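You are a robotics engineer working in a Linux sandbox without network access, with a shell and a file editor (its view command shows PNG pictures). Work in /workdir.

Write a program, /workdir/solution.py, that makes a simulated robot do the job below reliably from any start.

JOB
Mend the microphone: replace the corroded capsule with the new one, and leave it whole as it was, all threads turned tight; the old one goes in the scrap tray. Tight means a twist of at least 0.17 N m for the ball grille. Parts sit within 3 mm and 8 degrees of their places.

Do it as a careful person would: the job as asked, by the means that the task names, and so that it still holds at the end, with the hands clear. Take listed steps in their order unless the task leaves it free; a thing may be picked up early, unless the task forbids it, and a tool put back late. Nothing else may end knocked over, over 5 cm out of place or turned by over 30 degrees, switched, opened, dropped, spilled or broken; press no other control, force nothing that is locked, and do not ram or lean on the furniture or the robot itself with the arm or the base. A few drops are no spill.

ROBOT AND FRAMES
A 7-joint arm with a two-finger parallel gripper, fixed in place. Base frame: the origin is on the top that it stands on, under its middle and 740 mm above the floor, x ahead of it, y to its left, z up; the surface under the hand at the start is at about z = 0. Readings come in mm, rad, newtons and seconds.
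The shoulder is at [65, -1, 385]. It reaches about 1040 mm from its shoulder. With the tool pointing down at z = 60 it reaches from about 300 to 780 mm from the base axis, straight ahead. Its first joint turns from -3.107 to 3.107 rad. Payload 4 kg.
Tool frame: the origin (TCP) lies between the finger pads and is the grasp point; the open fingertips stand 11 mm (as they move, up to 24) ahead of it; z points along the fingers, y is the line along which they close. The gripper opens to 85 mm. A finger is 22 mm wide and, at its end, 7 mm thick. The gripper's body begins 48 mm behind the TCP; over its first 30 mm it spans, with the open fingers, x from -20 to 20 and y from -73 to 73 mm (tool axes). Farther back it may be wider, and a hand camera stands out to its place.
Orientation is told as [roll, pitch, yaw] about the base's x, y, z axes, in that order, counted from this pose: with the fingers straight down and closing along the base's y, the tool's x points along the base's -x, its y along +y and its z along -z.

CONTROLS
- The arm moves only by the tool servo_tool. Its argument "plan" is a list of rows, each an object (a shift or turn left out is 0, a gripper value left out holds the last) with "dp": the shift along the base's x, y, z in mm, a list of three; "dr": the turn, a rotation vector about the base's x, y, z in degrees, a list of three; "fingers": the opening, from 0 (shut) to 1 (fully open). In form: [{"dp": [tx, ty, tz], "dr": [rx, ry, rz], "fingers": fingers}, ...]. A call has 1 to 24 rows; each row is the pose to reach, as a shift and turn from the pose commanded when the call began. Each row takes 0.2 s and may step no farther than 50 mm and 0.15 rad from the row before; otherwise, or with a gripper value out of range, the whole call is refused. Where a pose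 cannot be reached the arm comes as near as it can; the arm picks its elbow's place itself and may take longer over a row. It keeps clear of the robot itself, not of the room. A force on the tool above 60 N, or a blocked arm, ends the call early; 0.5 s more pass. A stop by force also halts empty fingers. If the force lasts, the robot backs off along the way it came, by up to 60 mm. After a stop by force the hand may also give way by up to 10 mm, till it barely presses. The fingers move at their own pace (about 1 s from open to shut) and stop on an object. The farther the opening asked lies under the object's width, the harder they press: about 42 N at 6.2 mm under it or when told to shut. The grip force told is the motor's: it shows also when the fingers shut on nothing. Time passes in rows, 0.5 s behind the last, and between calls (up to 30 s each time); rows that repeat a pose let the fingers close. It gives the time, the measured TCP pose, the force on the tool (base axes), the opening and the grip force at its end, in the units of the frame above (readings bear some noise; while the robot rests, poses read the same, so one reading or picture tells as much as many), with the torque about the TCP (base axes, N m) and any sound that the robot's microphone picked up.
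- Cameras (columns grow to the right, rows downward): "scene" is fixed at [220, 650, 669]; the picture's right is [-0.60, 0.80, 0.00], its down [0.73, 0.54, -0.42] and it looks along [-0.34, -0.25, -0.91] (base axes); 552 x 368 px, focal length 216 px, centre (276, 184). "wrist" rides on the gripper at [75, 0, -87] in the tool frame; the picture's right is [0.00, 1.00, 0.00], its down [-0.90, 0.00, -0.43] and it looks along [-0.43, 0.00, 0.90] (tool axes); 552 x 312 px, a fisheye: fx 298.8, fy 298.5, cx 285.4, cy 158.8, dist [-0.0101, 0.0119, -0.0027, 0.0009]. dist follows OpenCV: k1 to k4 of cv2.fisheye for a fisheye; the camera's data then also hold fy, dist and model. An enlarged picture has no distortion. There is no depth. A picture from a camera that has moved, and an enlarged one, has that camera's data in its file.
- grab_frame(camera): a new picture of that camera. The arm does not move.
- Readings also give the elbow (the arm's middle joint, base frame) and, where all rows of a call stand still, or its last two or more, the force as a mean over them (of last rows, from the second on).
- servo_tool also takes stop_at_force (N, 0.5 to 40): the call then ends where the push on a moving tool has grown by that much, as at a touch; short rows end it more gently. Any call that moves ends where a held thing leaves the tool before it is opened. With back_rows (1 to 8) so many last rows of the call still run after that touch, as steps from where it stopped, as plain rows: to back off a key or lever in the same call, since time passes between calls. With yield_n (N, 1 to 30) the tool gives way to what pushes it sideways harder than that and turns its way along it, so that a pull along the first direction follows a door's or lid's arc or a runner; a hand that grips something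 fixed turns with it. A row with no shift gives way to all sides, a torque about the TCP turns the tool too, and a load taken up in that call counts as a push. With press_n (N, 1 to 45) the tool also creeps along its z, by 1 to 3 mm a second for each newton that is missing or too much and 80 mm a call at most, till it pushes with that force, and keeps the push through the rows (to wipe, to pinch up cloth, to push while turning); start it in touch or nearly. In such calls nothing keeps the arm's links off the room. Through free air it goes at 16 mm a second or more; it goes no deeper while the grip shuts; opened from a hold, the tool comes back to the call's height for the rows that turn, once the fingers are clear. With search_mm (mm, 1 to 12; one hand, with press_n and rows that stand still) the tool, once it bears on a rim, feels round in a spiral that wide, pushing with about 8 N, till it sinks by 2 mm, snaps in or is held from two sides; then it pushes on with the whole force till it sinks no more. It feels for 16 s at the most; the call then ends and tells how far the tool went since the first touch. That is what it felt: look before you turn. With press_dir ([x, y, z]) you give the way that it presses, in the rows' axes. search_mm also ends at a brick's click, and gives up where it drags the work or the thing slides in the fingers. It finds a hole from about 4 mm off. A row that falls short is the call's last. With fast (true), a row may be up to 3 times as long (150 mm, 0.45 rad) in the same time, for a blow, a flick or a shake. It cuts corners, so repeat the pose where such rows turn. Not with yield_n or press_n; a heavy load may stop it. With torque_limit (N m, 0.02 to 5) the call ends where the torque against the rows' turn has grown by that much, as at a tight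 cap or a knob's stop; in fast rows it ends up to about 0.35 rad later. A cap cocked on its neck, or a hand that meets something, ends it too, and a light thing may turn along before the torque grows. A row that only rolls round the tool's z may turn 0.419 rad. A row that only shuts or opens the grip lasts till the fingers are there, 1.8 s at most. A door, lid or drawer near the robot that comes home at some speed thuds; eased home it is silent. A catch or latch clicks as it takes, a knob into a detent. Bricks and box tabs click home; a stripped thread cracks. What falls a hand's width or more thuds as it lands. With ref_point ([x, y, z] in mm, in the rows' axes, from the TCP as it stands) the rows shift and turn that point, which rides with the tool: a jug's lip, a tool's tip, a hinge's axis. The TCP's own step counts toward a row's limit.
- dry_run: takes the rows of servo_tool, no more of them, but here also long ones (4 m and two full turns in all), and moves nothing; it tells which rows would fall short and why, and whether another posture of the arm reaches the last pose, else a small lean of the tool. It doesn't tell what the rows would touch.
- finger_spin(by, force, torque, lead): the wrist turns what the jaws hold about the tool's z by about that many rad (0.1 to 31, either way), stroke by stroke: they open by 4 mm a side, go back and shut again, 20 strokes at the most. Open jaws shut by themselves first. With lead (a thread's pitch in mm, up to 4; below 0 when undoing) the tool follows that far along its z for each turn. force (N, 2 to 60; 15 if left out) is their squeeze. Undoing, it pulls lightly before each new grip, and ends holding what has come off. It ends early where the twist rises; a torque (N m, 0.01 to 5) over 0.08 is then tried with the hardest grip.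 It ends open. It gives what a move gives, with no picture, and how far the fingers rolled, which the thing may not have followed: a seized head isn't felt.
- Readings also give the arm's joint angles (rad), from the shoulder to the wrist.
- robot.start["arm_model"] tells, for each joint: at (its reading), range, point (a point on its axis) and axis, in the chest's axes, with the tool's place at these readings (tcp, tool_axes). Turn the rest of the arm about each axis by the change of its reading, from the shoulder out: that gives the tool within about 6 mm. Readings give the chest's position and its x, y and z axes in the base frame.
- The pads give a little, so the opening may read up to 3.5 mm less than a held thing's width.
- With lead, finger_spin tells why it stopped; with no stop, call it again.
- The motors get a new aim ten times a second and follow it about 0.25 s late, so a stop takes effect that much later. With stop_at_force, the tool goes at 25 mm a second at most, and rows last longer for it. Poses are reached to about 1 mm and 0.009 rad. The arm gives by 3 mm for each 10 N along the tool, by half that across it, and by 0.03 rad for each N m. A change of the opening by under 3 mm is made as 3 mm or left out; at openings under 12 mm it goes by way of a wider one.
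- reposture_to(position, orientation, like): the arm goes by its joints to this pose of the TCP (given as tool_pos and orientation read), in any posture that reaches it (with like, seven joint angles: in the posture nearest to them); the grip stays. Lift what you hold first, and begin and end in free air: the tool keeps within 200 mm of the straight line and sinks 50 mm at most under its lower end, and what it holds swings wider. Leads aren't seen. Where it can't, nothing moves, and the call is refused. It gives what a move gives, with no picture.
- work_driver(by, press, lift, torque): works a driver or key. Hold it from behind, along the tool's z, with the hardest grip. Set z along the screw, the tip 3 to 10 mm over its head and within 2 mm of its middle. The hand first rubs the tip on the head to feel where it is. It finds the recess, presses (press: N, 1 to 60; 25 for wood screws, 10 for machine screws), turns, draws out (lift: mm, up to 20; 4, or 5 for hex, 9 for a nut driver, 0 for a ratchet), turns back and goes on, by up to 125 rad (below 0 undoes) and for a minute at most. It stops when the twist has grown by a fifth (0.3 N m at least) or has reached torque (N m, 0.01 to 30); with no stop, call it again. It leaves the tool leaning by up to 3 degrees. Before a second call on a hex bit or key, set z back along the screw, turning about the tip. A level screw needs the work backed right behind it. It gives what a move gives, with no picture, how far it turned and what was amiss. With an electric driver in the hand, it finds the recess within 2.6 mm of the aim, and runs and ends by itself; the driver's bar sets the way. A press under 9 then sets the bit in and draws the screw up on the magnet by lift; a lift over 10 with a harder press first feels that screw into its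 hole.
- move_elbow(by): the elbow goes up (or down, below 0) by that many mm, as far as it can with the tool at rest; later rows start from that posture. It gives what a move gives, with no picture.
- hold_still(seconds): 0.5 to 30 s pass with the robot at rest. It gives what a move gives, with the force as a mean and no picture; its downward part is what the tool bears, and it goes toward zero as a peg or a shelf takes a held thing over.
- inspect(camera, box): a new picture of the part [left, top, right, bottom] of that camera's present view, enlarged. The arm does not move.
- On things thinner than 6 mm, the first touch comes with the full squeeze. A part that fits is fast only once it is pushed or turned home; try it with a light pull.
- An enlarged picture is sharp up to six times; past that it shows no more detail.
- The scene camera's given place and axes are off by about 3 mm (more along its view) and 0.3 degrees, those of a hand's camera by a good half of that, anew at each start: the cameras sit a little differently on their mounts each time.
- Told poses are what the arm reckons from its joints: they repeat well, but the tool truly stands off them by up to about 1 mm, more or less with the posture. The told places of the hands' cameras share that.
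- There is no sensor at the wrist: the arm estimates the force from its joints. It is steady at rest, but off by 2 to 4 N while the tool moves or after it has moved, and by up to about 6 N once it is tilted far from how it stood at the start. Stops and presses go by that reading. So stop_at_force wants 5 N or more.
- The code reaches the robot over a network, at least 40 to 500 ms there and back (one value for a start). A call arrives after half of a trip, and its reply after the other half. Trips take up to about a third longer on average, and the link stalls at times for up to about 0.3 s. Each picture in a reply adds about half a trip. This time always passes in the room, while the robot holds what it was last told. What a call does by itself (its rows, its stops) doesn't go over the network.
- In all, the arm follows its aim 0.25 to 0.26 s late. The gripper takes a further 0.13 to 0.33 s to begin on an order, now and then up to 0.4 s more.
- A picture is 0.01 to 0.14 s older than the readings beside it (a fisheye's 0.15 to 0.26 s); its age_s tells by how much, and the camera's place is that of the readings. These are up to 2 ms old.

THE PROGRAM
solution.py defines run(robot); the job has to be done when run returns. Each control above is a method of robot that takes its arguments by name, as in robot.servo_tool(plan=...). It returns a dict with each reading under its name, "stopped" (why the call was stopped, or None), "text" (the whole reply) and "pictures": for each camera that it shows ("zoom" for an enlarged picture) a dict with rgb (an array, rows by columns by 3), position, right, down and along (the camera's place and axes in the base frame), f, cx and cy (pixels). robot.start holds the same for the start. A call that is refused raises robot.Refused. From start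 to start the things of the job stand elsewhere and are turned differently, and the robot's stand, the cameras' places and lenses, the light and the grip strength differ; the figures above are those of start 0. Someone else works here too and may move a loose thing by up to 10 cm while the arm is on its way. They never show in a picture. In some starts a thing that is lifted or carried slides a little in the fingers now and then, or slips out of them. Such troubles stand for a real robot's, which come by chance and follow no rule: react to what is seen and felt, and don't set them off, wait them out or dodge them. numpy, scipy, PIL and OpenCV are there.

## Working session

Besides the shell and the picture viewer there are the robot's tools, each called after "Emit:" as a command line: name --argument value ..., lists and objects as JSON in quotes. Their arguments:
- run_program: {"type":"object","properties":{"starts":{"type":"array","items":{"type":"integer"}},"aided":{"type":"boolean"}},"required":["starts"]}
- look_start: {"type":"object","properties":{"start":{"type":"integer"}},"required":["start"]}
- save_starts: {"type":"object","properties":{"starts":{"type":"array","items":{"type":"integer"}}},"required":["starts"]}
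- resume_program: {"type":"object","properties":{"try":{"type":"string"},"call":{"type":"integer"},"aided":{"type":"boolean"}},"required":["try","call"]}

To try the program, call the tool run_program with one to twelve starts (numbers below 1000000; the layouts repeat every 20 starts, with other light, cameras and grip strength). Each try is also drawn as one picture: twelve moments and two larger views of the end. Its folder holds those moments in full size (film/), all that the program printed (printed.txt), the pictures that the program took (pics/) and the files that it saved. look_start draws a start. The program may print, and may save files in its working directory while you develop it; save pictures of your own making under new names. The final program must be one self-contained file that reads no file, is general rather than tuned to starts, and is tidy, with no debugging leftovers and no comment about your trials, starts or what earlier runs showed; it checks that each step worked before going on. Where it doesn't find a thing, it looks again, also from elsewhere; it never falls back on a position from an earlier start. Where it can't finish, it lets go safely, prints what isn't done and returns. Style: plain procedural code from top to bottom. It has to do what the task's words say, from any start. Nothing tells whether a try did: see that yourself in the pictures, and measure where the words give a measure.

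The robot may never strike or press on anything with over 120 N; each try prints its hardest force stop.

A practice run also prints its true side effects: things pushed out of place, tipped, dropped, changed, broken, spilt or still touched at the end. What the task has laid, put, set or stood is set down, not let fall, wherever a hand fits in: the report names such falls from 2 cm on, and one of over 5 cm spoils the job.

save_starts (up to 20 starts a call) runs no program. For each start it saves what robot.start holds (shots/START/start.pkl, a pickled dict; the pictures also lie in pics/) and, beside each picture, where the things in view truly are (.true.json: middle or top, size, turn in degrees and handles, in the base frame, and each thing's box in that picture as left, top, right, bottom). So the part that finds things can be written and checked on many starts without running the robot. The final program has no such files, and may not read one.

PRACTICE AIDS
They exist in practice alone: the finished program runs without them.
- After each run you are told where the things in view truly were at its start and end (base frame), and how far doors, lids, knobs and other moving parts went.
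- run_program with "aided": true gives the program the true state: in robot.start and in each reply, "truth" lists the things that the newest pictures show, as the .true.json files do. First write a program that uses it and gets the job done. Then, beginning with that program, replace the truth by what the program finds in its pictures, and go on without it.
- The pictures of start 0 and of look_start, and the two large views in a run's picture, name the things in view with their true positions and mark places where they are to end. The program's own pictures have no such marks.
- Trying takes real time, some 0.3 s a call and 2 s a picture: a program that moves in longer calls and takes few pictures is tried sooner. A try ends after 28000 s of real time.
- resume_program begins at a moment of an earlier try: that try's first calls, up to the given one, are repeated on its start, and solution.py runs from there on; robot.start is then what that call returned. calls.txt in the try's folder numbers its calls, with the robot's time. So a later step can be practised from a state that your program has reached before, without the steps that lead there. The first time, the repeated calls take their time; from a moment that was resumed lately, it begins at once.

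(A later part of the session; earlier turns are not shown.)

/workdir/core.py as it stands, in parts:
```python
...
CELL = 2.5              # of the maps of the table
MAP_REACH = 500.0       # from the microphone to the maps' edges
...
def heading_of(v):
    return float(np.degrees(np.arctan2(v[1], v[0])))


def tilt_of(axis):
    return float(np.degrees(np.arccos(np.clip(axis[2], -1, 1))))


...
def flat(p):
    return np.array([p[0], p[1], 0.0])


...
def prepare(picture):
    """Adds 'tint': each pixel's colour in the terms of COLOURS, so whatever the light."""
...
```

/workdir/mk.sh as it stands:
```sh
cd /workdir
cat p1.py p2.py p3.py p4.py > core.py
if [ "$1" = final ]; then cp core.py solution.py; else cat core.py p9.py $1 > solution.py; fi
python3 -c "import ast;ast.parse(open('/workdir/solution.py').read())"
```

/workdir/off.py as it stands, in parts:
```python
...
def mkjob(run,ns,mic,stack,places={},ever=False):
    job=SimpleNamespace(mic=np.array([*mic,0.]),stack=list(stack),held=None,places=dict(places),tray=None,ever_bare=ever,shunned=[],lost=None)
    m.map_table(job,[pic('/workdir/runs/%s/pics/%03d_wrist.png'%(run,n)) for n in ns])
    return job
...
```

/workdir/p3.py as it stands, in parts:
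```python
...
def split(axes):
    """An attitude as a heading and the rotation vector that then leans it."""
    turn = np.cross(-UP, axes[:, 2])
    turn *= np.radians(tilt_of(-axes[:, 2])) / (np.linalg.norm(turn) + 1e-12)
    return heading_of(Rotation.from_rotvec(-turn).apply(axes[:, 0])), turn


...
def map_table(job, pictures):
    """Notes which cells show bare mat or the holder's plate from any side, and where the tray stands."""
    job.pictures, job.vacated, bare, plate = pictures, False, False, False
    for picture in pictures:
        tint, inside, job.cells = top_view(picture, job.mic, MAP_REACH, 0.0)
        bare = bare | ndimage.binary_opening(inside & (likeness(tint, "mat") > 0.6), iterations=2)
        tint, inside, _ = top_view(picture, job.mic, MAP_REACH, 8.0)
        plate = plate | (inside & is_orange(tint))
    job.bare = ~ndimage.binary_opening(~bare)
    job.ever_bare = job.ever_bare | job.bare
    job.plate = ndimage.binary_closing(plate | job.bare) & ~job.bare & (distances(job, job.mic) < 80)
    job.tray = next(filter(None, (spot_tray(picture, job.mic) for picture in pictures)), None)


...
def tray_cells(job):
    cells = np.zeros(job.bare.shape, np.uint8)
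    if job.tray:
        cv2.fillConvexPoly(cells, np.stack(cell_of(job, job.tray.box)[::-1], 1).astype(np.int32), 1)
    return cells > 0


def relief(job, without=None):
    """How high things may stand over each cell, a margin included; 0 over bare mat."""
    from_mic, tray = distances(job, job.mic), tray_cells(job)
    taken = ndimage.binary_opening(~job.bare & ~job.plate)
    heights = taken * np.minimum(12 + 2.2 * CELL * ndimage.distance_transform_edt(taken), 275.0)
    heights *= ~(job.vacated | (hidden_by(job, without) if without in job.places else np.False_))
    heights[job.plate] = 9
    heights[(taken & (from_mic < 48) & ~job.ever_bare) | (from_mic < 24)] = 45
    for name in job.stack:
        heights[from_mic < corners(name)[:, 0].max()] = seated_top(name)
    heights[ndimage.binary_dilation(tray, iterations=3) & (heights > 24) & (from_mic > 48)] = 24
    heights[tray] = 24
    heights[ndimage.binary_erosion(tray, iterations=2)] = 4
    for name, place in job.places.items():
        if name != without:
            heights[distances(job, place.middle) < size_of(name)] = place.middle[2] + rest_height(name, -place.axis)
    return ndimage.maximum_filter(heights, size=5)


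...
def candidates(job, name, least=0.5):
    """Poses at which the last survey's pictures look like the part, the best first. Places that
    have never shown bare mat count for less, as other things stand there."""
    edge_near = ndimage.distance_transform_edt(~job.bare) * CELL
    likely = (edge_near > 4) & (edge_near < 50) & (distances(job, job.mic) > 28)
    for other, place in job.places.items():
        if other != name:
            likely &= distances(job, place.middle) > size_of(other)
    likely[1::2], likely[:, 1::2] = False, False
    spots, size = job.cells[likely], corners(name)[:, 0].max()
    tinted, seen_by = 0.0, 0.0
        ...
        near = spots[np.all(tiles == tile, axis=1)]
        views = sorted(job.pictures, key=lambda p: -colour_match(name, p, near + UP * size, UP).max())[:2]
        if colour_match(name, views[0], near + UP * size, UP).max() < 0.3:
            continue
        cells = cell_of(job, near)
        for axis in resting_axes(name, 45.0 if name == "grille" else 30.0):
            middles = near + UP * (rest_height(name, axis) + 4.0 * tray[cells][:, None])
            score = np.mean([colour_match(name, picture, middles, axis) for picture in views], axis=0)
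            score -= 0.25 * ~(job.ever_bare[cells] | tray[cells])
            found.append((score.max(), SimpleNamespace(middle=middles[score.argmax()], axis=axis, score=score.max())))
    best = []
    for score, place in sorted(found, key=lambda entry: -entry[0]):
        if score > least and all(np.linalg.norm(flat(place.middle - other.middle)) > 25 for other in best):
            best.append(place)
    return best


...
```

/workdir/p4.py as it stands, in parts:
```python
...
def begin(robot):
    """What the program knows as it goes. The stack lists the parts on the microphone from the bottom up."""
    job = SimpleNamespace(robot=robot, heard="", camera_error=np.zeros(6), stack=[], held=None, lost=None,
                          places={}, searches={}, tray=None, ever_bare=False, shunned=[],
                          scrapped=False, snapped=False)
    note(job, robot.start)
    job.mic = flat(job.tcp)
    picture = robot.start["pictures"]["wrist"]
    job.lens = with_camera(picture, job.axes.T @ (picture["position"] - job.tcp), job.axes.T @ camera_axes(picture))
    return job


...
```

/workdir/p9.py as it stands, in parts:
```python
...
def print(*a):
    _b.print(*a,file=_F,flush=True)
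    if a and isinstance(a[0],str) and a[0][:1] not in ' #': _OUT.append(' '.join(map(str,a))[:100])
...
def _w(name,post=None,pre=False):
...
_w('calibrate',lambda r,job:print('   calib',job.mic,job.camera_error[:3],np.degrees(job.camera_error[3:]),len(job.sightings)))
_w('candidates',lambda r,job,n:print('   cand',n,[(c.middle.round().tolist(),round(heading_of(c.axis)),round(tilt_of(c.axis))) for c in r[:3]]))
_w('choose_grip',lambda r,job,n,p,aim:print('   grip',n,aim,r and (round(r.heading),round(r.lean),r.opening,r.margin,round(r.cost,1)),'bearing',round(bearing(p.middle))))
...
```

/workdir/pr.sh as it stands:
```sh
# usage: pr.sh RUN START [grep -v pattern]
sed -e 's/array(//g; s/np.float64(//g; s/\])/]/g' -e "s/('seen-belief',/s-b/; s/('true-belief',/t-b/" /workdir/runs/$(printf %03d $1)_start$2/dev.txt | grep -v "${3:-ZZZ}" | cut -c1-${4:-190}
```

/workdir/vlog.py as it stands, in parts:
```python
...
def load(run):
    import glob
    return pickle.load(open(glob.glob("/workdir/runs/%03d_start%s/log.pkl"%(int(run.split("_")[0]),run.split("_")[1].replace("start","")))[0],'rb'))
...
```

View /tmp/v.png

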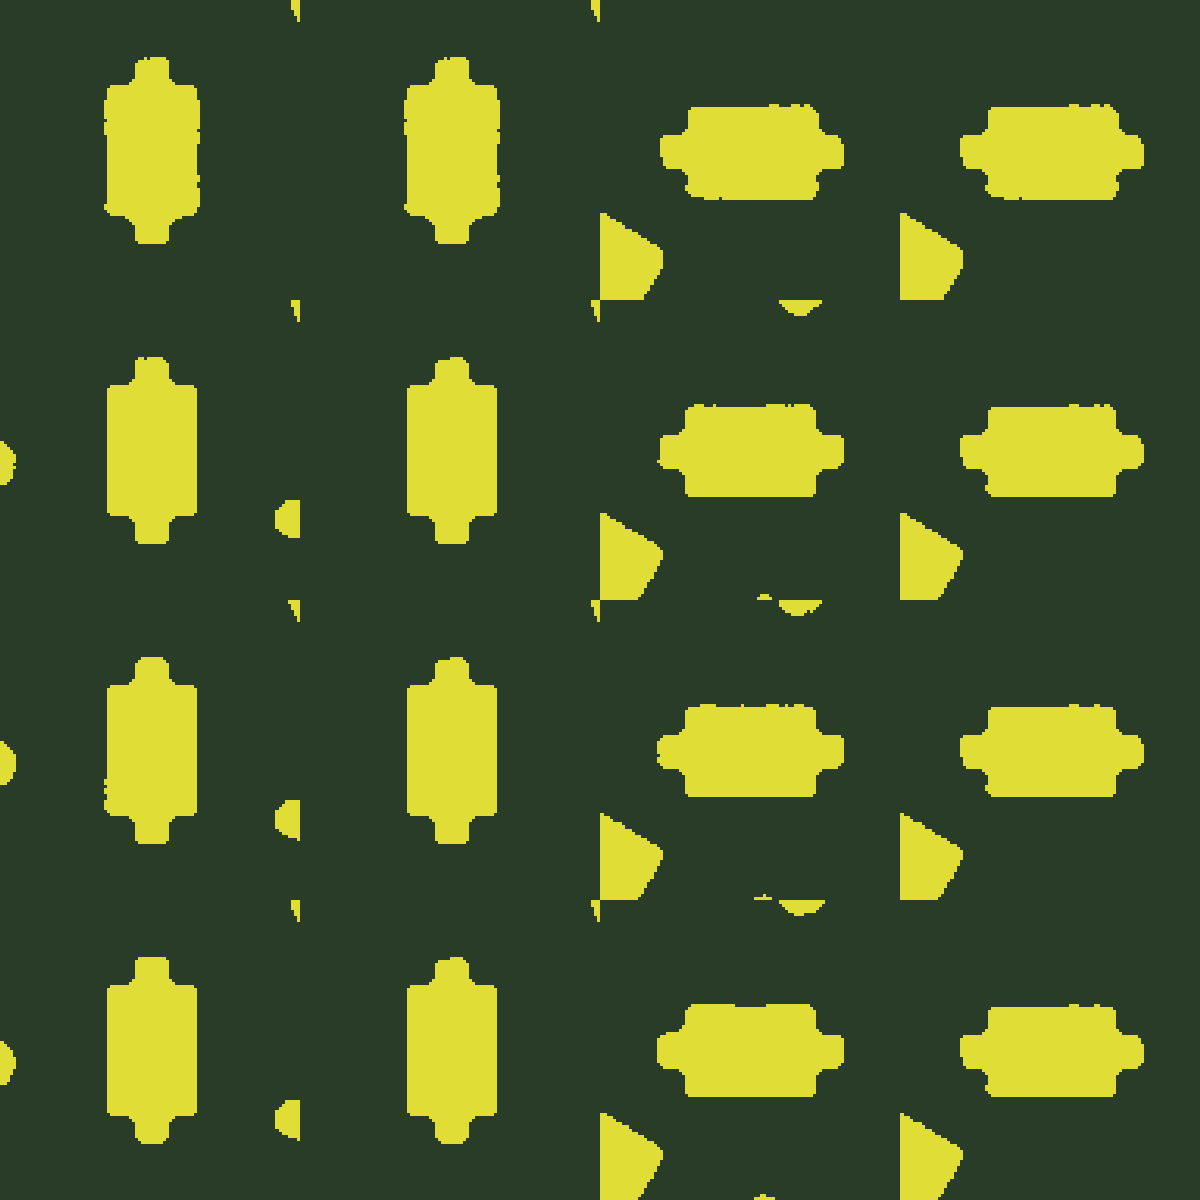

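```bash
cd /workdir; python3 - <<'E'
s=open('p3.py').read()
s=s.replace('''    job.pictures, job.vacated, bare, plate = pictures, False, False, False
''','''    if job.pictures:
        job.once_clear = job.once_clear | job.bare | tray_cells(job)
    job.pictures, job.vacated, bare, plate = pictures, False, False, False
''')
s=s.replace('''    job.ever_bare = job.ever_bare | job.bare
''','')
s=s.replace("& ~job.ever_bare) |","& ~job.once_clear) |")
s=s.replace('''    """Poses at which the last survey's pictures look like the part, the best first. Places that
    have never shown bare mat count for less, as other things stand there."""''','''    """Poses at which the last survey's pictures look like the part, the best first. Places that
    were clear in an earlier survey count for more, as something has come there since."""''')
s=s.replace('''            score -= 0.25 * ~(job.ever_bare[cells] | tray[cells])
''','''            score += 0.25 * job.once_clear[cells]
''')
open('p3.py','w').write(s)
s=open('p4.py').read()
s=s.replace("tray=None, ever_bare=False, shunned=[],","tray=None, pictures=[], shunned=[],")
s=s.replace('''    job.mic = flat(job.tcp)
    picture =''','''    job.mic = flat(job.tcp)
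    job.once_clear = np.zeros((int(2 * MAP_REACH / CELL) + 1,) * 2, bool)
    picture =''')
open('p4.py','w').write(s)
s=open('off.py').read()
s=s.replace("ever_bare=ever,","once_clear=np.zeros((401,401),bool),pictures=[],")
open('off.py','w').write(s)
s=open('p9.py').read()
s=s.replace("_w('candidates',lambda r,job,n:","_w('candidates',lambda r,job,n,*a:")
open('p9.py','w').write(s)
E
sh mk.sh final
cat > /tmp/t3.py <<'E'
import sys,time; sys.path.insert(0,'/workdir')
from off import *
def show(job,name):
    t=time.time(); c=m.candidates(job,name,0.5)
    print('  ',name,[(*p.middle.round().astype(int).tolist(),round(m.heading_of(p.axis)),round(m.tilt_of(p.axis)),round(float(p.score),2)) for p in c[:5]],round(time.time()-t,1))
for f in sorted(glob.glob('/workdir/runs/031_*/log.pkl'))+['/workdir/runs/024_start0/log.pkl']+sorted(glob.glob('/workdir/runs/032_*/log.pkl')):
    L=[e for e in pickle.load(open(f,'rb')) if e['name']=='map']
    job=SimpleNamespace(pictures=[],once_clear=np.zeros((401,401),bool),held=None)
    for e in L[:3]:
        job.mic=e['mic']; job.stack=e['stack']; job.places=e['places']
        m.map_table(job,[m.prepare(dict(p)) for p in e['pics']])
        T={k:v['centre'] for k,v in e['truth'].items() if k not in('leaflet',)}
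        print(f.split('/')[-2],e['n'],e['stack'][-1:],T)
        for name in (['new capsule'] if not e['stack'] else [n for n in('new capsule','old capsule','filter','grille') if n not in e['stack'] and n not in e['places']]): show(job,name)
E
timeout 560 python3 /tmp/t3.py | cut -c1-260
```

```text
031_start1 20 [] {'new capsule': [698.0, 198.0, 12.0], 'ball grille': [580.0, 0.0, 145.0], 'scrap tray': [487.0, 170.0, 11.0]}
   new capsule [(701, 199, 12, -60, 90, 0.82), (576, -36, 18, 0, 0, 0.69), (881, 4, 12, 0, 90, 0.52), (581, -301, 12, -60, 90, 0.51)] 4.4
031_start1 205 ['socket'] {'pop filter': [634.0, 114.0, 12.0], 'new capsule': [695.0, 57.0, 19.0], 'ball grille': [621.0, -125.0, 27.0], 'corroded capsule': [482.0, 168.0, 23.0], 'scrap tray': [487.0, 170.0, 11.0]}
031_start1 236 ['socket'] {'pop filter': [634.0, 114.0, 12.0], 'new capsule': [695.0, 57.0, 19.0], 'ball grille': [621.0, -125.0, 27.0], 'corroded capsule': [482.0, 168.0, 23.0], 'scrap tray': [487.0, 170.0, 11.0]}
031_start2 20 [] {'new capsule': [478.0, 108.0, 12.0], 'ball grille': [509.0, 226.0, 145.0], 'scrap tray': [661.0, 243.0, 11.0]}
   new capsule [(480, 112, 12, 120, 90, 0.79)] 2.9
031_start3 20 [] {'new capsule': [208.0, 463.0, 12.0], 'ball grille': [100.0, 570.0, 145.0], 'scrap tray': [231.0, 577.0, 11.0]}
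   new capsule [(211, 460, 12, -120, 90, 0.81)] 4.0
031_start3 75 ['old capsule'] {'pop filter': [-127.0, 411.0, 12.0], 'new capsule': [208.0, 463.0, 12.0], 'ball grille': [-24.0, 564.0, 27.0], 'corroded capsule': [100.0, 570.0, 131.0], 'scrap tray': [231.0, 577.0, 11.0]}
   filter [(-128, 410, 12, -180, 180, 1.14), (237, 625, 12, -180, 180, 0.81), (212, 635, 16, -90, 90, 0.8), (272, 520, 16, -180, 180, 0.8), (292, 570, 20, 120, 90, 0.78)] 9.2
031_start3 275 ['new capsule'] {'pop filter': [6.0, 445.0, 12.0], 'new capsule': [100.0, 570.0, 131.0], 'ball grille': [-24.0, 564.0, 27.0], 'corroded capsule': [230.0, 572.0, 23.0], 'scrap tray': [232.0, 578.0, 11.0]}
   filter [(7, 446, 12, 0, 0, 1.19), (207, 636, 20, -30, 90, 0.81), (237, 626, 16, 90, 90, 0.8), (297, 601, 16, -120, 90, 0.79), (262, 616, 12, -180, 180, 0.79)] 11.4
031_start4 20 [] {'new capsule': [263.0, 434.0, 12.0], 'ball grille': [150.0, 570.0, 145.0], 'scrap tray': [242.0, 732.0, 11.0]}
   new capsule [(266, 436, 12, -90, 90, 0.78)] 2.2
031_start5 20 [] {'new capsule': [227.0, 508.0, 12.0], 'ball grille': [150.0, 520.0, 145.0], 'scrap tray': [210.0, 665.0, 11.0]}
   new capsule [(226, 509, 12, 30, 90, 0.77), (121, 519, 18, 0, 0, 0.66), (101, 239, 12, -60, 90, 0.53)] 6.8
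031_start6 20 [] {'new capsule': [56.0, 493.0, 12.0], 'ball grille': [200.0, 570.0, 145.0], 'scrap tray': [306.0, 437.0, 11.0]}
   new capsule [(55, 495, 12, -150, 90, 0.75), (130, 290, 12, -60, 90, 0.53)] 5.3
031_start6 259 ['socket'] {'pop filter': [330.0, 579.0, 12.0], 'new capsule': [74.0, 492.0, 12.0], 'ball grille': [75.0, 610.0, 27.0], 'corroded capsule': [306.0, 437.0, 23.0], 'scrap tray': [306.0, 437.0, 11.0]}
031_start6 275 ['socket'] {'pop filter': [330.0, 579.0, 12.0], 'new capsule': [-3.0, 474.0, 12.0], 'ball grille': [75.0, 610.0, 27.0], 'corroded capsule': [306.0, 437.0, 23.0], 'scrap tray': [306.0, 437.0, 11.0]}
   new capsule [(-4, 475, 12, -150, 90, 1.04), (-134, 320, 12, 90, 90, 0.5)] 3.3
031_start7 20 [] {'new capsule': [126.0, 548.0, 12.0], 'ball grille': [200.0, 570.0, 145.0], 'scrap tray': [253.0, 424.0, 11.0]}
   new capsule [(125, 549, 12, 180, 90, 0.75)] 4.1
031_start8 20 [] {'new capsule': [317.0, 497.0, 12.0], 'ball grille': [150.0, 570.0, 145.0], 'scrap tray': [254.0, 655.0, 11.0]}
   new capsule [(320, 500, 12, -90, 90, 0.81), (120, 570, 18, 0, 0, 0.66), (105, 285, 12, -60, 90, 0.55), (-185, 295, 12, 90, 90, 0.51)] 4.7
031_start9 23 [] {'new capsule': [191.0, 660.0, 12.0], 'ball grille': [100.0, 570.0, 145.0], 'scrap tray': [125.0, 826.0, 11.0]}
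   new capsule [(189, 660, 12, 180, 90, 0.76), (79, 285, 12, -120, 90, 0.54), (114, 860, 16, 90, 90, 0.52)] 7.6
024_start0 20 [] {'new capsule': [223.0, 393.0, 12.0], 'ball grille': [100.0, 570.0, 145.0], 'scrap tray': [191.0, 823.0, 11.0]}
   new capsule [(225, 394, 12, 150, 90, 0.79), (80, 269, 12, -120, 90, 0.54)] 6.6
024_start0 118 ['socket'] {'pop filter': [229.0, 564.0, 12.0], 'new capsule': [172.0, 421.0, 12.0], 'ball grille': [-26.0, 550.0, 27.0], 'scrap tray': [191.0, 823.0, 11.0]}
   new capsule [(171, 420, 12, 150, 90, 1.1), (-234, 290, 12, 90, 90, 0.5), (-234, 325, 12, 90, 90, 0.5), (-234, 410, 12, -90, 90, 0.5)] 3.4
024_start0 276 ['filter'] {'pop filter': [100.0, 571.0, 143.0], 'new capsule': [100.0, 570.0, 131.0], 'ball grille': [58.0, 353.0, 27.0], 'corroded capsule': [181.0, 792.0, 16.0], 'scrap tray': [191.0, 823.0, 11.0]}
   grille [(60, 354, 27, 90, 145, 1.13), (150, 874, 30, -135, 110, 0.87), (180, 879, 30, -45, 110, 0.86), (235, 829, 30, -135, 77, 0.85), (235, 779, 30, 90, 77, 0.85)] 27.2
032_start21 20 [] {'new capsule': [698.0, 198.0, 12.0], 'ball grille': [580.0, 0.0, 145.0], 'scrap tray': [487.0, 170.0, 11.0]}
   new capsule [(700, 199, 12, -60, 90, 0.83), (580, -31, 18, 0, 0, 0.66), (880, -1, 18, 0, 0, 0.52)] 5.2
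032_start21 115 ['socket'] {'pop filter': [635.0, 114.0, 12.0], 'ball grille': [590.0, -126.0, 27.0], 'corroded capsule': [461.0, 155.0, 16.0], 'scrap tray': [481.0, 167.0, 11.0]}
   old capsule [(461, 155, 16, -150, 90, 1.03), (616, 0, 18, 0, 0, 0.99), (546, 5, 18, 0, 0, 0.98), (556, -20, 18, 0, 0, 0.97), (411, 190, 12, -120, 90, 0.9)] 11.2
032_start21 123 ['socket'] {'pop filter': [635.0, 114.0, 12.0], 'new capsule': [698.0, 198.0, 12.0], 'ball grille': [590.0, -126.0, 27.0], 'corroded capsule': [461.0, 155.0, 16.0], 'scrap tray': [481.0, 167.0, 11.0]}
   old capsule [(461, 155, 16, -150, 90, 1.01), (606, 20, 18, 0, 0, 0.99), (606, -20, 18, 0, 0, 0.99), (546, 5, 18, 0, 0, 0.98), (411, 190, 12, -120, 90, 0.89)] 12.3
032_start26 20 [] {'new capsule': [56.0, 493.0, 12.0], 'ball grille': [200.0, 570.0, 145.0], 'scrap tray': [306.0, 437.0, 11.0]}
   new capsule [(55, 489, 12, 180, 90, 0.77), (130, 284, 12, 60, 90, 0.52)] 3.3
032_start26 111 ['socket'] {'pop filter': [330.0, 579.0, 12.0], 'new capsule': [56.0, 493.0, 12.0], 'ball grille': [75.0, 610.0, 27.0], 'corroded capsule': [272.0, 801.0, 12.0], 'scrap tray': [306.0, 437.0, 11.0]}
   old capsule [(270, 800, 12, 60, 90, 1.07), (205, 535, 18, 0, 0, 0.99), (190, 600, 18, 0, 0, 0.98), (280, 825, 18, -180, 180, 0.95), (175, 545, 18, 0, 0, 0.93)] 10.2
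032_start26 119 ['socket'] {'pop filter': [330.0, 579.0, 12.0], 'new capsule': [56.0, 493.0, 12.0], 'ball grille': [75.0, 610.0, 27.0], 'corroded capsule': [272.0, 801.0, 12.0], 'scrap tray': [306.0, 437.0, 11.0]}
   old capsule [(270, 800, 12, 60, 90, 1.1), (205, 535, 18, 0, 0, 0.99), (190, 600, 18, 0, 0, 0.98), (280, 825, 18, -180, 180, 0.96), (175, 545, 18, 0, 0, 0.94)] 11.6
032_start29 20 [] {'new capsule': [191.0, 659.0, 12.0], 'ball grille': [100.0, 570.0, 145.0], 'scrap tray': [126.0, 826.0, 11.0]}
   new capsule [(189, 660, 12, 180, 90, 0.88), (69, 570, 18, 0, 0, 0.65)] 5.9
032_start29 53 ['filter'] {'pop filter': [100.0, 570.0, 143.0], 'new capsule': [191.0, 659.0, 12.0], 'ball grille': [123.0, 848.0, 30.0], 'scrap tray': [124.0, 831.0, 11.0]}
   grille [(119, 855, 30, -135, 77, 1.08), (79, 835, 30, -135, 77, 0.86), (134, 910, 27, 0, 0, 0.86), (109, 905, 27, 0, 0, 0.86), (64, 810, 30, 45, 77, 0.85)] 33.4
032_start29 84 ['old capsule'] {'pop filter': [208.0, 540.0, 12.0], 'new capsule': [191.0, 659.0, 12.0], 'ball grille': [123.0, 848.0, 30.0], 'corroded capsule': [100.0, 570.0, 131.0], 'scrap tray': [124.0, 831.0, 11.0]}
   filter [(204, 540, 12, 0, 0, 1.19), (74, 835, 20, -30, 90, 0.79), (94, 860, 20, -150, 90, 0.79), (179, 865, 20, 150, 90, 0.78), (119, 900, 16, 0, 0, 0.76)] 9.0
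```

```bash
cd /workdir; sh mk.sh
```

```text
(no output)
```

Emit:
run_program --starts '[40,43]' --aided true

```text
start 40: the program ran to its end; ended at 730 s after 381 calls; force stops 0; side effects: none; picture: runs/033_start40/film.png
truly, at the start (base frame, mm): new capsule middle [223.0, 393.0, 12.0], turned -44.0 degrees; ball grille middle [100.0, 570.0, 145.0], turned -90.0 degrees; scrap tray top [191.0, 823.0, 4.0], turned -87.0 degrees
truly, at the end (base frame, mm): ball grille middle [100.0, 570.0, 145.0], turned 63.0 degrees; corroded capsule middle [181.0, 801.0, 16.0], turned -13.0 degrees; scrap tray top [191.0, 824.0, 4.0], turned -87.0 degrees; scrap tray middle [191.0, 824.0, 11.0], turned -87.0 degrees; leaflet middle [428.0, 703.0, 133.0], turned -93.0 degrees
Setback: the new capsule is no longer in the fingers. | The grille holds a twist of 0.56 N m. | The microphone is mended. | cpu 46

start 43: the program ran to its end; ended at 683 s after 297 calls; force stops 0; side effects: none; picture: runs/033_start43/film.png
truly, at the start (base frame, mm): new capsule middle [208.0, 463.0, 12.0], turned 63.0 degrees; ball grille middle [100.0, 570.0, 145.0], turned -90.0 degrees; scrap tray top [231.0, 577.0, 4.0], turned -22.0 degrees
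truly, at the end (base frame, mm): ball grille middle [100.0, 570.0, 145.0], turned 95.0 degrees; corroded capsule middle [231.0, 573.0, 23.0], turned -100.0 degrees; scrap tray top [231.0, 578.0, 4.0], turned -22.0 degrees; scrap tray middle [231.0, 578.0, 11.0], turned -22.0 degrees; leaflet middle [438.0, 649.0, 133.0], turned -87.0 degrees
The grille holds a twist of 0.59 N m. | The microphone is mended. | cpu 70
```

```bash
cd /workdir; sh pr.sh 33 40 "seated#\|bearing" 200
```

```text
   #1 t2 reposture_to  |   [95.1, 505.6, 366.4] [0.7, -0.6, 1.5] 85.2
   calib [100. 571.   0.] [ 1.7 -0.1  0.7] [-0.3 -0.3 -0.1] 9
   tray [192.8 820.1   0. ]
   cand new capsule [([225.0, 391.0, 12.0], 150, 90), ([75.0, 261.0, 12.0], 90, 90)]
#20 t31 take_off [] q [ 1.2  0.9 -0.5  1.1  0.4  1.2  2.2]
   top#24 grille [100.2 571.3 145.3] tilt 0.5 sh 0.97 | true ([100.0, 570.0, 145.0], 0)
   #29 t123 finger_spin  |  -12.758 [99.5, 571.0, 149.8] [-0.4, -2.2, 0.4] 64.0
   #30 t159 finger_spin it has come off its thread and is still held |  -6.283 [99.3, 570.2, 155.6] [1.1, -0.6, -1.1] 51.2
   held#32 grille w 51.2 s-b [ 0.1, -0.3, -1.9], 'turn 0.0') t-b [-0.3,  0. , -1.1], 'tilt', 0, 0)
#32 t162 set_down [] q [ 1.1  1.  -0.9  1.3  0.8  1.2  2.8]
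   spot [-25. 566.   0.] 99 0 6.5
   held#39 grille w 51.2 s-b [-0.1, -0.5,  0.1], 'turn 0.0') t-b [-1.1, -0.3,  0.4], 'tilt', 0, 0)
#43 t181 take_off [] q [ 1.6  1.  -0.2  1.4  0.2  0.8 -0.2]
   top#47 filter [ 99.8 572.2 144.2] tilt 0.3 sh 1.00 | true ([100.0, 570.0, 143.0], 0)
   held#54 filter w 32.4 s-b [-0.8, -0.3,  0.9], 'turn 0.0') t-b [-2.4, -0.4,  0.9], 'tilt', 0, 1)
#54 t195 set_down [] q [ 1.4  0.8 -0.2  1.3  0.2  1.  -0.1]
   spot [230. 566.   0.] 73 0 6.8
   held#61 filter w 32.4 s-b [-0.7, -0.4,  0.7], 'turn -0.0') t-b [-2.8, -0.9,  0.4], 'tilt', 0, 1)
#65 t207 take_off [] q [ 1.2  1.  -0.1  1.3  0.2  0.8 -0.1]
   top#69 old capsule [100.4 571.7 131.5] tilt 0.5 sh 0.96 | true ([100.0, 570.0, 131.0], 0)
   #85 t232 servo_tool  | pop  [99.7, 575.2, 175.0] [1.2, 0.1, 1.7] 24.0
   held#91 old capsule w 24.0 s-b [-0.4, -0.4,  0.5], 'turn 0.0') t-b [-2.6, -0.4,  0.9], 'tilt', 0, 1)
#91 t238 put_in_tray [] q [ 1.4  0.9 -0.2  1.3  0.2  1.  -0.1]
   held#98 old capsule w 23.6 s-b [-0.4, -0.3,  0.3], 'turn 0.0') t-b [-1.9, -0.2,  1. ], 'tilt', 30, 31)
   rest#107 old capsule [180.6 802.   11.9] tilt 90.0 sh 0.98 | true ([181.0, 801.0, 16.0], 90)
#107 t254 pick_up ['new capsule'] q [ 1.3  1.  -0.1  1.2  0.2  0.4 -0.2]
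   rest#112 new capsule [223.9 393.6  11.9] tilt 90.0 sh 0.86 | true ([223.0, 393.0, 12.0], 90)
   rest#117 new capsule [223.1 394.3  11.9] tilt 90.0 sh 0.96 | true ([223.0, 393.0, 12.0], 90)
   held#124 new capsule w 23.6 s-b [ 0.4, -0.3, -0.3], 'turn -0.0') t-b [-0.5, -1.2, -0.2], 'tilt', 90, 90)
#125 t286 set_down [] q [ 0.8  1.  -0.6  1.9  1.   0.6  0.3]
   spot [200. 461.   0.] -17 0 11.8
   held#131 new capsule w 23.6 s-b [ 0.3, -0.3, -0.2], 'turn -0.0') t-b [-1.1,  1.2,  0.2], 'tilt', 90, 90)
#135 t301 pick_up ['new capsule'] q [ 1.2  0.9 -0.   1.7  0.   0.5 -1.6]
   rest#140 new capsule [199.  459.2  11.9] tilt 90.0 sh 0.85 | true ([199.0, 459.0, 12.0], 90)
   held#145 new capsule w 23.6 s-b [ 0.2, -0.5,  0.4], 'turn -0.0') t-b [-0. , -1. ,  0.3], 'tilt', 90, 90)
#146 t319 set_down [] q [ 0.2  1.6 -1.3  1.5  0.8  1.1  1.5]
   spot [200. 461.   0.] -17 45 10.2
   held#152 new capsule w 23.6 s-b [ 0. , -0.5,  0.7], 'turn -0.0') t-b [-1.8,  0.9,  1.2], 'tilt', 0, 1)
#156 t334 pick_up ['new capsule'] q [ 0.5  1.2 -0.6  1.5 -0.2  0.9 -1. ]
   rest#160 new capsule [200.8 462.4  18.5] tilt 0.0 sh 0.93 | true ([200.0, 461.0, 19.0], 0)
   held#167 new capsule w 23.6 s-b [-0.4, -0.3,  0.1], 'turn -0.0') t-b [-2.3, -1. , -0.4], 'tilt', 0, 0)
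#168 t350 bring_over [] q [ 1.   0.9 -0.4  1.7  0.6  0.6 -0.5]
   #169 t352 servo_tool stopped in row 7: the held thing left the tool; the commanded pose is now the measured one | thud  [200.3, 461.9, 214.5] [-0.2, -1.4, -0.8] 0.0
Setback: the new capsule is no longer in the fingers.
#169 t352 withdraw [] q [ 0.9  0.7 -0.5  1.6  0.4  0.9 -0.4]
#172 t356 take_stock [] q [ 0.9  0.5 -0.6  1.5  0.3  1.2 -0.3]
   top#175 new capsule None | true ([210.0, 415.0, 12.0], 90)
#175 t360 survey [] q [ 1.2  0.8 -0.6  1.2  0.4  1.2 -0.3]
   tray [191.6 823.9   0. ]
   cand new capsule [([210.0, 417.0, 12.0], -90, 90), ([-235.0, 337.0, 12.0], -90, 90)]
#184 t376 pick_up ['new capsule'] q [ 1.1  0.9 -1.1  1.1  0.8  1.5  1.9]
   rest#189 new capsule [210.4 416.2  11.9] tilt 90.0 sh 0.86 | true ([210.0, 415.0, 12.0], 90)
   rest#193 new capsule [210.3 416.6  11.9] tilt 90.0 sh 0.89 | true ([210.0, 415.0, 12.0], 90)
   held#200 new capsule w 24.0 s-b [ 0. , -0.4, -0.1], 'turn -0.0') t-b [-1.9, -1.4,  0.2], 'tilt', 90, 90)
#201 t405 set_down [] q [ 1.   0.9 -0.4  1.9  0.7  0.5 -0.1]
   spot [200. 462.   0.] 148 0 11.3
   held#207 new capsule w 23.6 s-b [-0. , -0.4,  4.7], 'turn -0.0') t-b [-1. , -1.6,  5.4], 'tilt', 90, 89)
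#211 t416 pick_up ['new capsule'] q [ 0.9  1.  -0.7  1.7  0.9  0.7  0.6]
   rest#216 new capsule [201.5 461.9  11.9] tilt 90.0 sh 0.82 | true ([201.0, 461.0, 12.0], 90)
   held#220 new capsule w 23.6 s-b [ 0.4, -0.3, -0.1], 'turn -0.0') t-b [-0.2, -0.8,  0.6], 'tilt', 90, 90)
#221 t430 set_down [] q [ 0.2  1.5 -1.1  1.7  0.7  0.7  1.3]
   spot [230. 462.   0.] -5 45 10.3
   held#227 new capsule w 23.6 s-b [ 0.2, -0.4,  0.3], 'turn -0.0') t-b [-1.8,  0.7,  0.5], 'tilt', 0, 0)
#231 t445 pick_up ['new capsule'] q [ 0.6  1.3 -0.4  1.2 -0.2  1.2 -0.8]
   rest#236 new capsule [230.6 463.3  18.5] tilt 0.0 sh 0.92 | true ([230.0, 462.0, 19.0], 0)
   held#243 new capsule w 24.0 s-b [-0.4, -0.3,  0.3], 'turn -0.0') t-b [-2.6, -0.3, -0.2], 'tilt', 0, 0)
#244 t462 bring_over [] q [ 1.   0.9 -0.3  1.7  0.5  0.6 -0.4]
   held#248 new capsule w 24.0 s-b [-0.4, -0.4,  0.3], 'turn -0.0') t-b [-1.9, -0.2,  0.5], 'tilt', 0, 0)
   held#252 new capsule w 24.0 s-b [-0.4, -0.4,  0.3], 'turn -0.0') t-b [-2. , -0.7,  0.8], 'tilt', 0, 0)
   held#258 new capsule w 24.0 s-b [-0.3, -0.4,  0.2], 'turn -0.0') t-b [-2.3, -0.6,  0.1], 'tilt', 0, 0)
   sink over 1.2 [100.8 572.4 151.4] [1.4, -0.8, 2.8]
   top#263 new capsule [100.6 571.8 132.8] tilt 0.5 sh 0.94 | true ([100.0, 570.0, 132.0], 0)
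#263 t482 press_capsule [] q [ 1.4  0.8 -0.1  1.3  0.1  1.  -0.1]
   #278 t499 servo_tool  | snap  [100.1, 571.2, 173.3] [3.6, -2.5, 25.3] 0.0
   top#284 new capsule [100.1 571.8 131.4] tilt 0.4 sh 0.93 | true ([100.0, 570.0, 131.0], 0)
#284 t505 pick_up ['filter'] q [ 1.4  0.8 -0.1  1.3  0.1  1.  -0.1]
   rest#289 filter [230.3 565.1  12. ] tilt 0.0 sh 1.00 | true ([230.0, 564.0, 12.0], 0)
   held#296 filter w 29.2 s-b [ 0.2, -0.5,  0.6], 'turn 0.0') t-b [-1.2, -0.6,  0.4], 'tilt', 0, 0)
#297 t523 bring_over [] q [ 1.2  1.1 -0.2  1.3  0.2  0.8  0.4]
   held#300 filter w 29.2 s-b [ 0.1, -0.4,  0.8], 'turn 0.0') t-b [-1.1, -0.5,  0.6], 'tilt', 0, 0)
   held#304 filter w 29.2 s-b [ 0.1, -0.4,  0.8], 'turn 0.0') t-b [-1.2, -0.7,  0.3], 'tilt', 0, 0)
   #309 t536 servo_tool stopped in row 5: the held thing left the tool; the commanded pose is now the measured one |   [100.4, 571.4, 167.0] [1.5, -0.5, 0.5] 28.8
   held#310 filter w 28.8 s-b [  1.8,  -0.5, -10.3], 'turn -0.0') t-b [-0.1, -0.5, -9.2], 'tilt', 0, 3)
   held#312 filter w 31.2 s-b [-0.3, -0.4, -2.9], 'turn -0.0') t-b [-1. , -0.2, -3. ], 'tilt', 0, 9)
   sink over 18.2 [100.1 571.7 159.3] [0.6, 0.3, 0.6]
   held#315 filter w 31.6 s-b [-0.8, -0.4,  1.4], 'turn -0.0') t-b [-0.8, -0.3,  0.7], 'tilt', 0, 11)
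   sink over 15.7 [100.2 571.5 156.8] [0.2, -0.2, 0.6]
#316 t542 bring_over [] q [ 1.4  0.8 -0.1  1.3  0.1  1.  -0.1]
   held#319 filter w 31.6 s-b [-1. , -0.4,  1.6], 'turn -0.0') t-b [-1.4,  0.1,  1. ], 'tilt', 0, 11)
   held#323 filter w 31.6 s-b [-0.9, -0.4,  1.5], 'turn -0.0') t-b [-0.9, -0.2,  1.4], 'tilt', 0, 11)
   held#327 filter w 31.6 s-b [-0.4, -0.4,  1. ], 'turn -0.0') t-b [-0.7, -0.2,  0.9], 'tilt', 0, 10)
   sink over 8.9 [100.  570.5 150.1] [0.5, 0.8, 1.5]
   top#332 filter [100.2 572.7 144.1] tilt 0.3 sh 1.00 | true ([100.0, 571.0, 143.0], 0)
#332 t557 pick_up ['grille'] q [ 1.4  0.8 -0.1  1.3  0.1  1.  -0.1]
   rest#337 grille [-25.  565.7  27. ] tilt 0.0 sh 0.82 | true ([-25.0, 565.0, 27.0], 0)
   held#344 grille w 51.2 s-b [ 0.4, -0.4,  0.2], 'turn 0.0') t-b [-0.7, -0.8,  0.5], 'tilt', 0, 0)
#345 t575 bring_over [] q [ 1.6  1.1 -0.3  1.4  0.3  0.8  0.3]
   held#349 grille w 51.2 s-b [ 0.4, -0.4,  0.1], 'turn 0.0') t-b [-0.8, -1.1,  0.6], 'tilt', 0, 0)
   held#353 grille w 51.2 s-b [ 0.5, -0.4,  0.1], 'turn 0.0') t-b [-1.1, -0.2,  0.4], 'tilt', 0, 0)
   sink over 3.4 [100.2 570.8 150.8] [0.6, -0.8, 1.5]
   top#358 grille [100.1 571.3 148.3] tilt 0.6 sh 0.98 | true ([100.0, 570.0, 148.0], 0)
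   top#361 grille [100.  571.  148.3] tilt 0.6 sh 0.98 | true ([100.0, 570.0, 148.0], 0)
#367 t602 screw_on [] q [ 1.4  0.9 -0.1  1.3  0.1  0.9 -0.1]
   #368 t659 finger_spin  |  10.996 [99.0, 570.8, 150.2] [-0.7, -0.7, 0.3] 75.6
   #369 t715 finger_spin the twist at the wrist rose to the torque asked for |  7.854 [99.4, 570.7, 150.3] [1.8, -2.4, 0.8] 74.8
   twist 0.56
   top#379 grille [100.1 571.2 145.4] tilt 0.5 sh 0.99 | true ([100.0, 570.0, 145.0], 0)
The grille holds a twist of 0.56 N m.
#379 t727 withdraw [] q [ 1.4  0.8 -0.2  1.3  0.1  1.  -0.1]
The microphone is mended.
cpu 46
```

View /workdir/runs/033_start40/film.png

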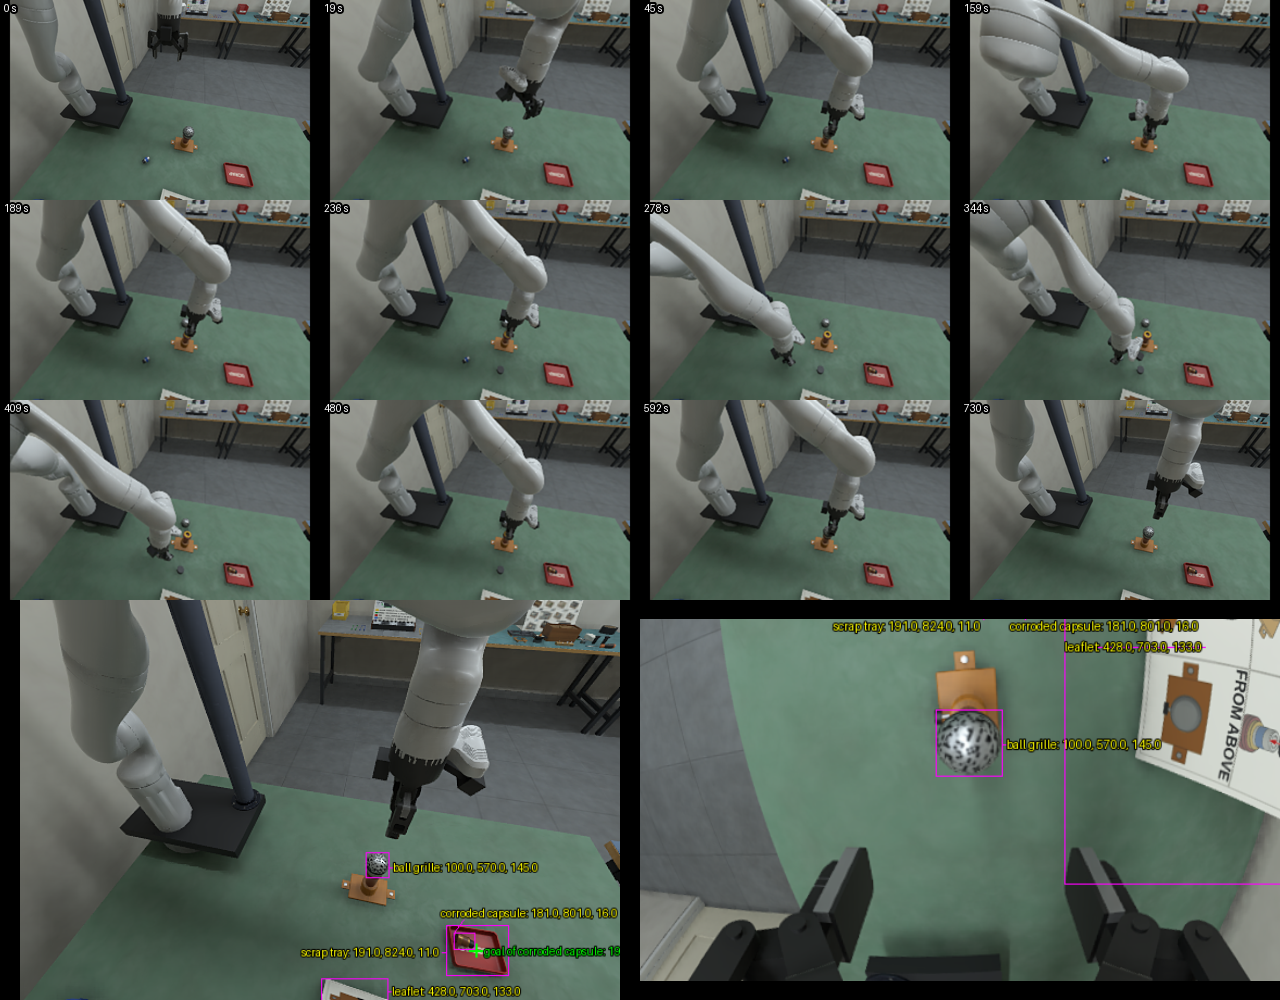

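```bash
cd /workdir; ls runs | head -50 | tr '\n' ' '; ls pics | head; ls runs/001*/pics runs/002*/pics 2>/dev/null | head -40
```

```text
002_start0 003_start3 004_start0 005_start0 006_start0 007_start0 008_start1 009_start1 010_start0 011_start0 012_start0 013_start0 014_start0 015_start0 016_start0 017_start0 017_start1 017_start2 018_start1 019_start0 020_start0 021_start0 022_start3 022_start4 022_start5 022_start6 022_start7 022_start8 022_start9 023_start0 024_start0 024_start9 025_start9 026_start9 027_start3 028_start3 029_start9 030_start0 031_start1 031_start2 031_start3 031_start4 031_start5 031_start6 031_start7 031_start8 031_start9 032_start20 032_start21 032_start22 runs/002_start0/pics:
000_scene.json
000_scene.png
000_wrist.json
000_wrist.png
001_zoom.json
001_zoom.png
002_zoom.json
002_zoom.png
003_zoom.json
003_zoom.png
004_zoom.json
004_zoom.png
005_zoom.json
005_zoom.png
006_zoom.json
006_zoom.png
008_wrist.json
008_wrist.png
009_zoom.json
009_zoom.png
```

```bash
cd /workdir; python3 - <<'E'
import cv2,glob,numpy as np
fs=sorted(glob.glob('runs/002_start0/pics/*.png'))+sorted(glob.glob('runs/003_start3/pics/*.png'))
print(len(fs),[f[5:] for f in fs])
ims=[]
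for f in fs[:24]:
    im=cv2.imread(f); s=min(400/im.shape[1],260/im.shape[0]); im=cv2.resize(im,None,fx=s,fy=s,interpolation=cv2.INTER_AREA)
    c=np.zeros((260,400,3),np.uint8); c[:im.shape[0],:im.shape[1]]=im; cv2.putText(c,f[5:8]+f[-13:],(2,14),0,0.45,(0,255,255)); ims.append(c)
while len(ims)%4: ims.append(np.zeros_like(ims[0]))
cv2.imwrite('/tmp/v.png',np.vstack([np.hstack(ims[i:i+4]) for i in range(0,len(ims),4)]))
E
```

```text
17 ['002_start0/pics/000_scene.png', '002_start0/pics/000_wrist.png', '002_start0/pics/001_zoom.png', '002_start0/pics/002_zoom.png', '002_start0/pics/003_zoom.png', '002_start0/pics/004_zoom.png', '002_start0/pics/005_zoom.png', '002_start0/pics/006_zoom.png', '002_start0/pics/008_wrist.png', '002_start0/pics/009_zoom.png', '003_start3/pics/000_scene.png', '003_start3/pics/000_wrist.png', '003_start3/pics/001_zoom.png', '003_start3/pics/002_zoom.png', '003_start3/pics/003_zoom.png', '003_start3/pics/004_zoom.png', '003_start3/pics/005_zoom.png']
```

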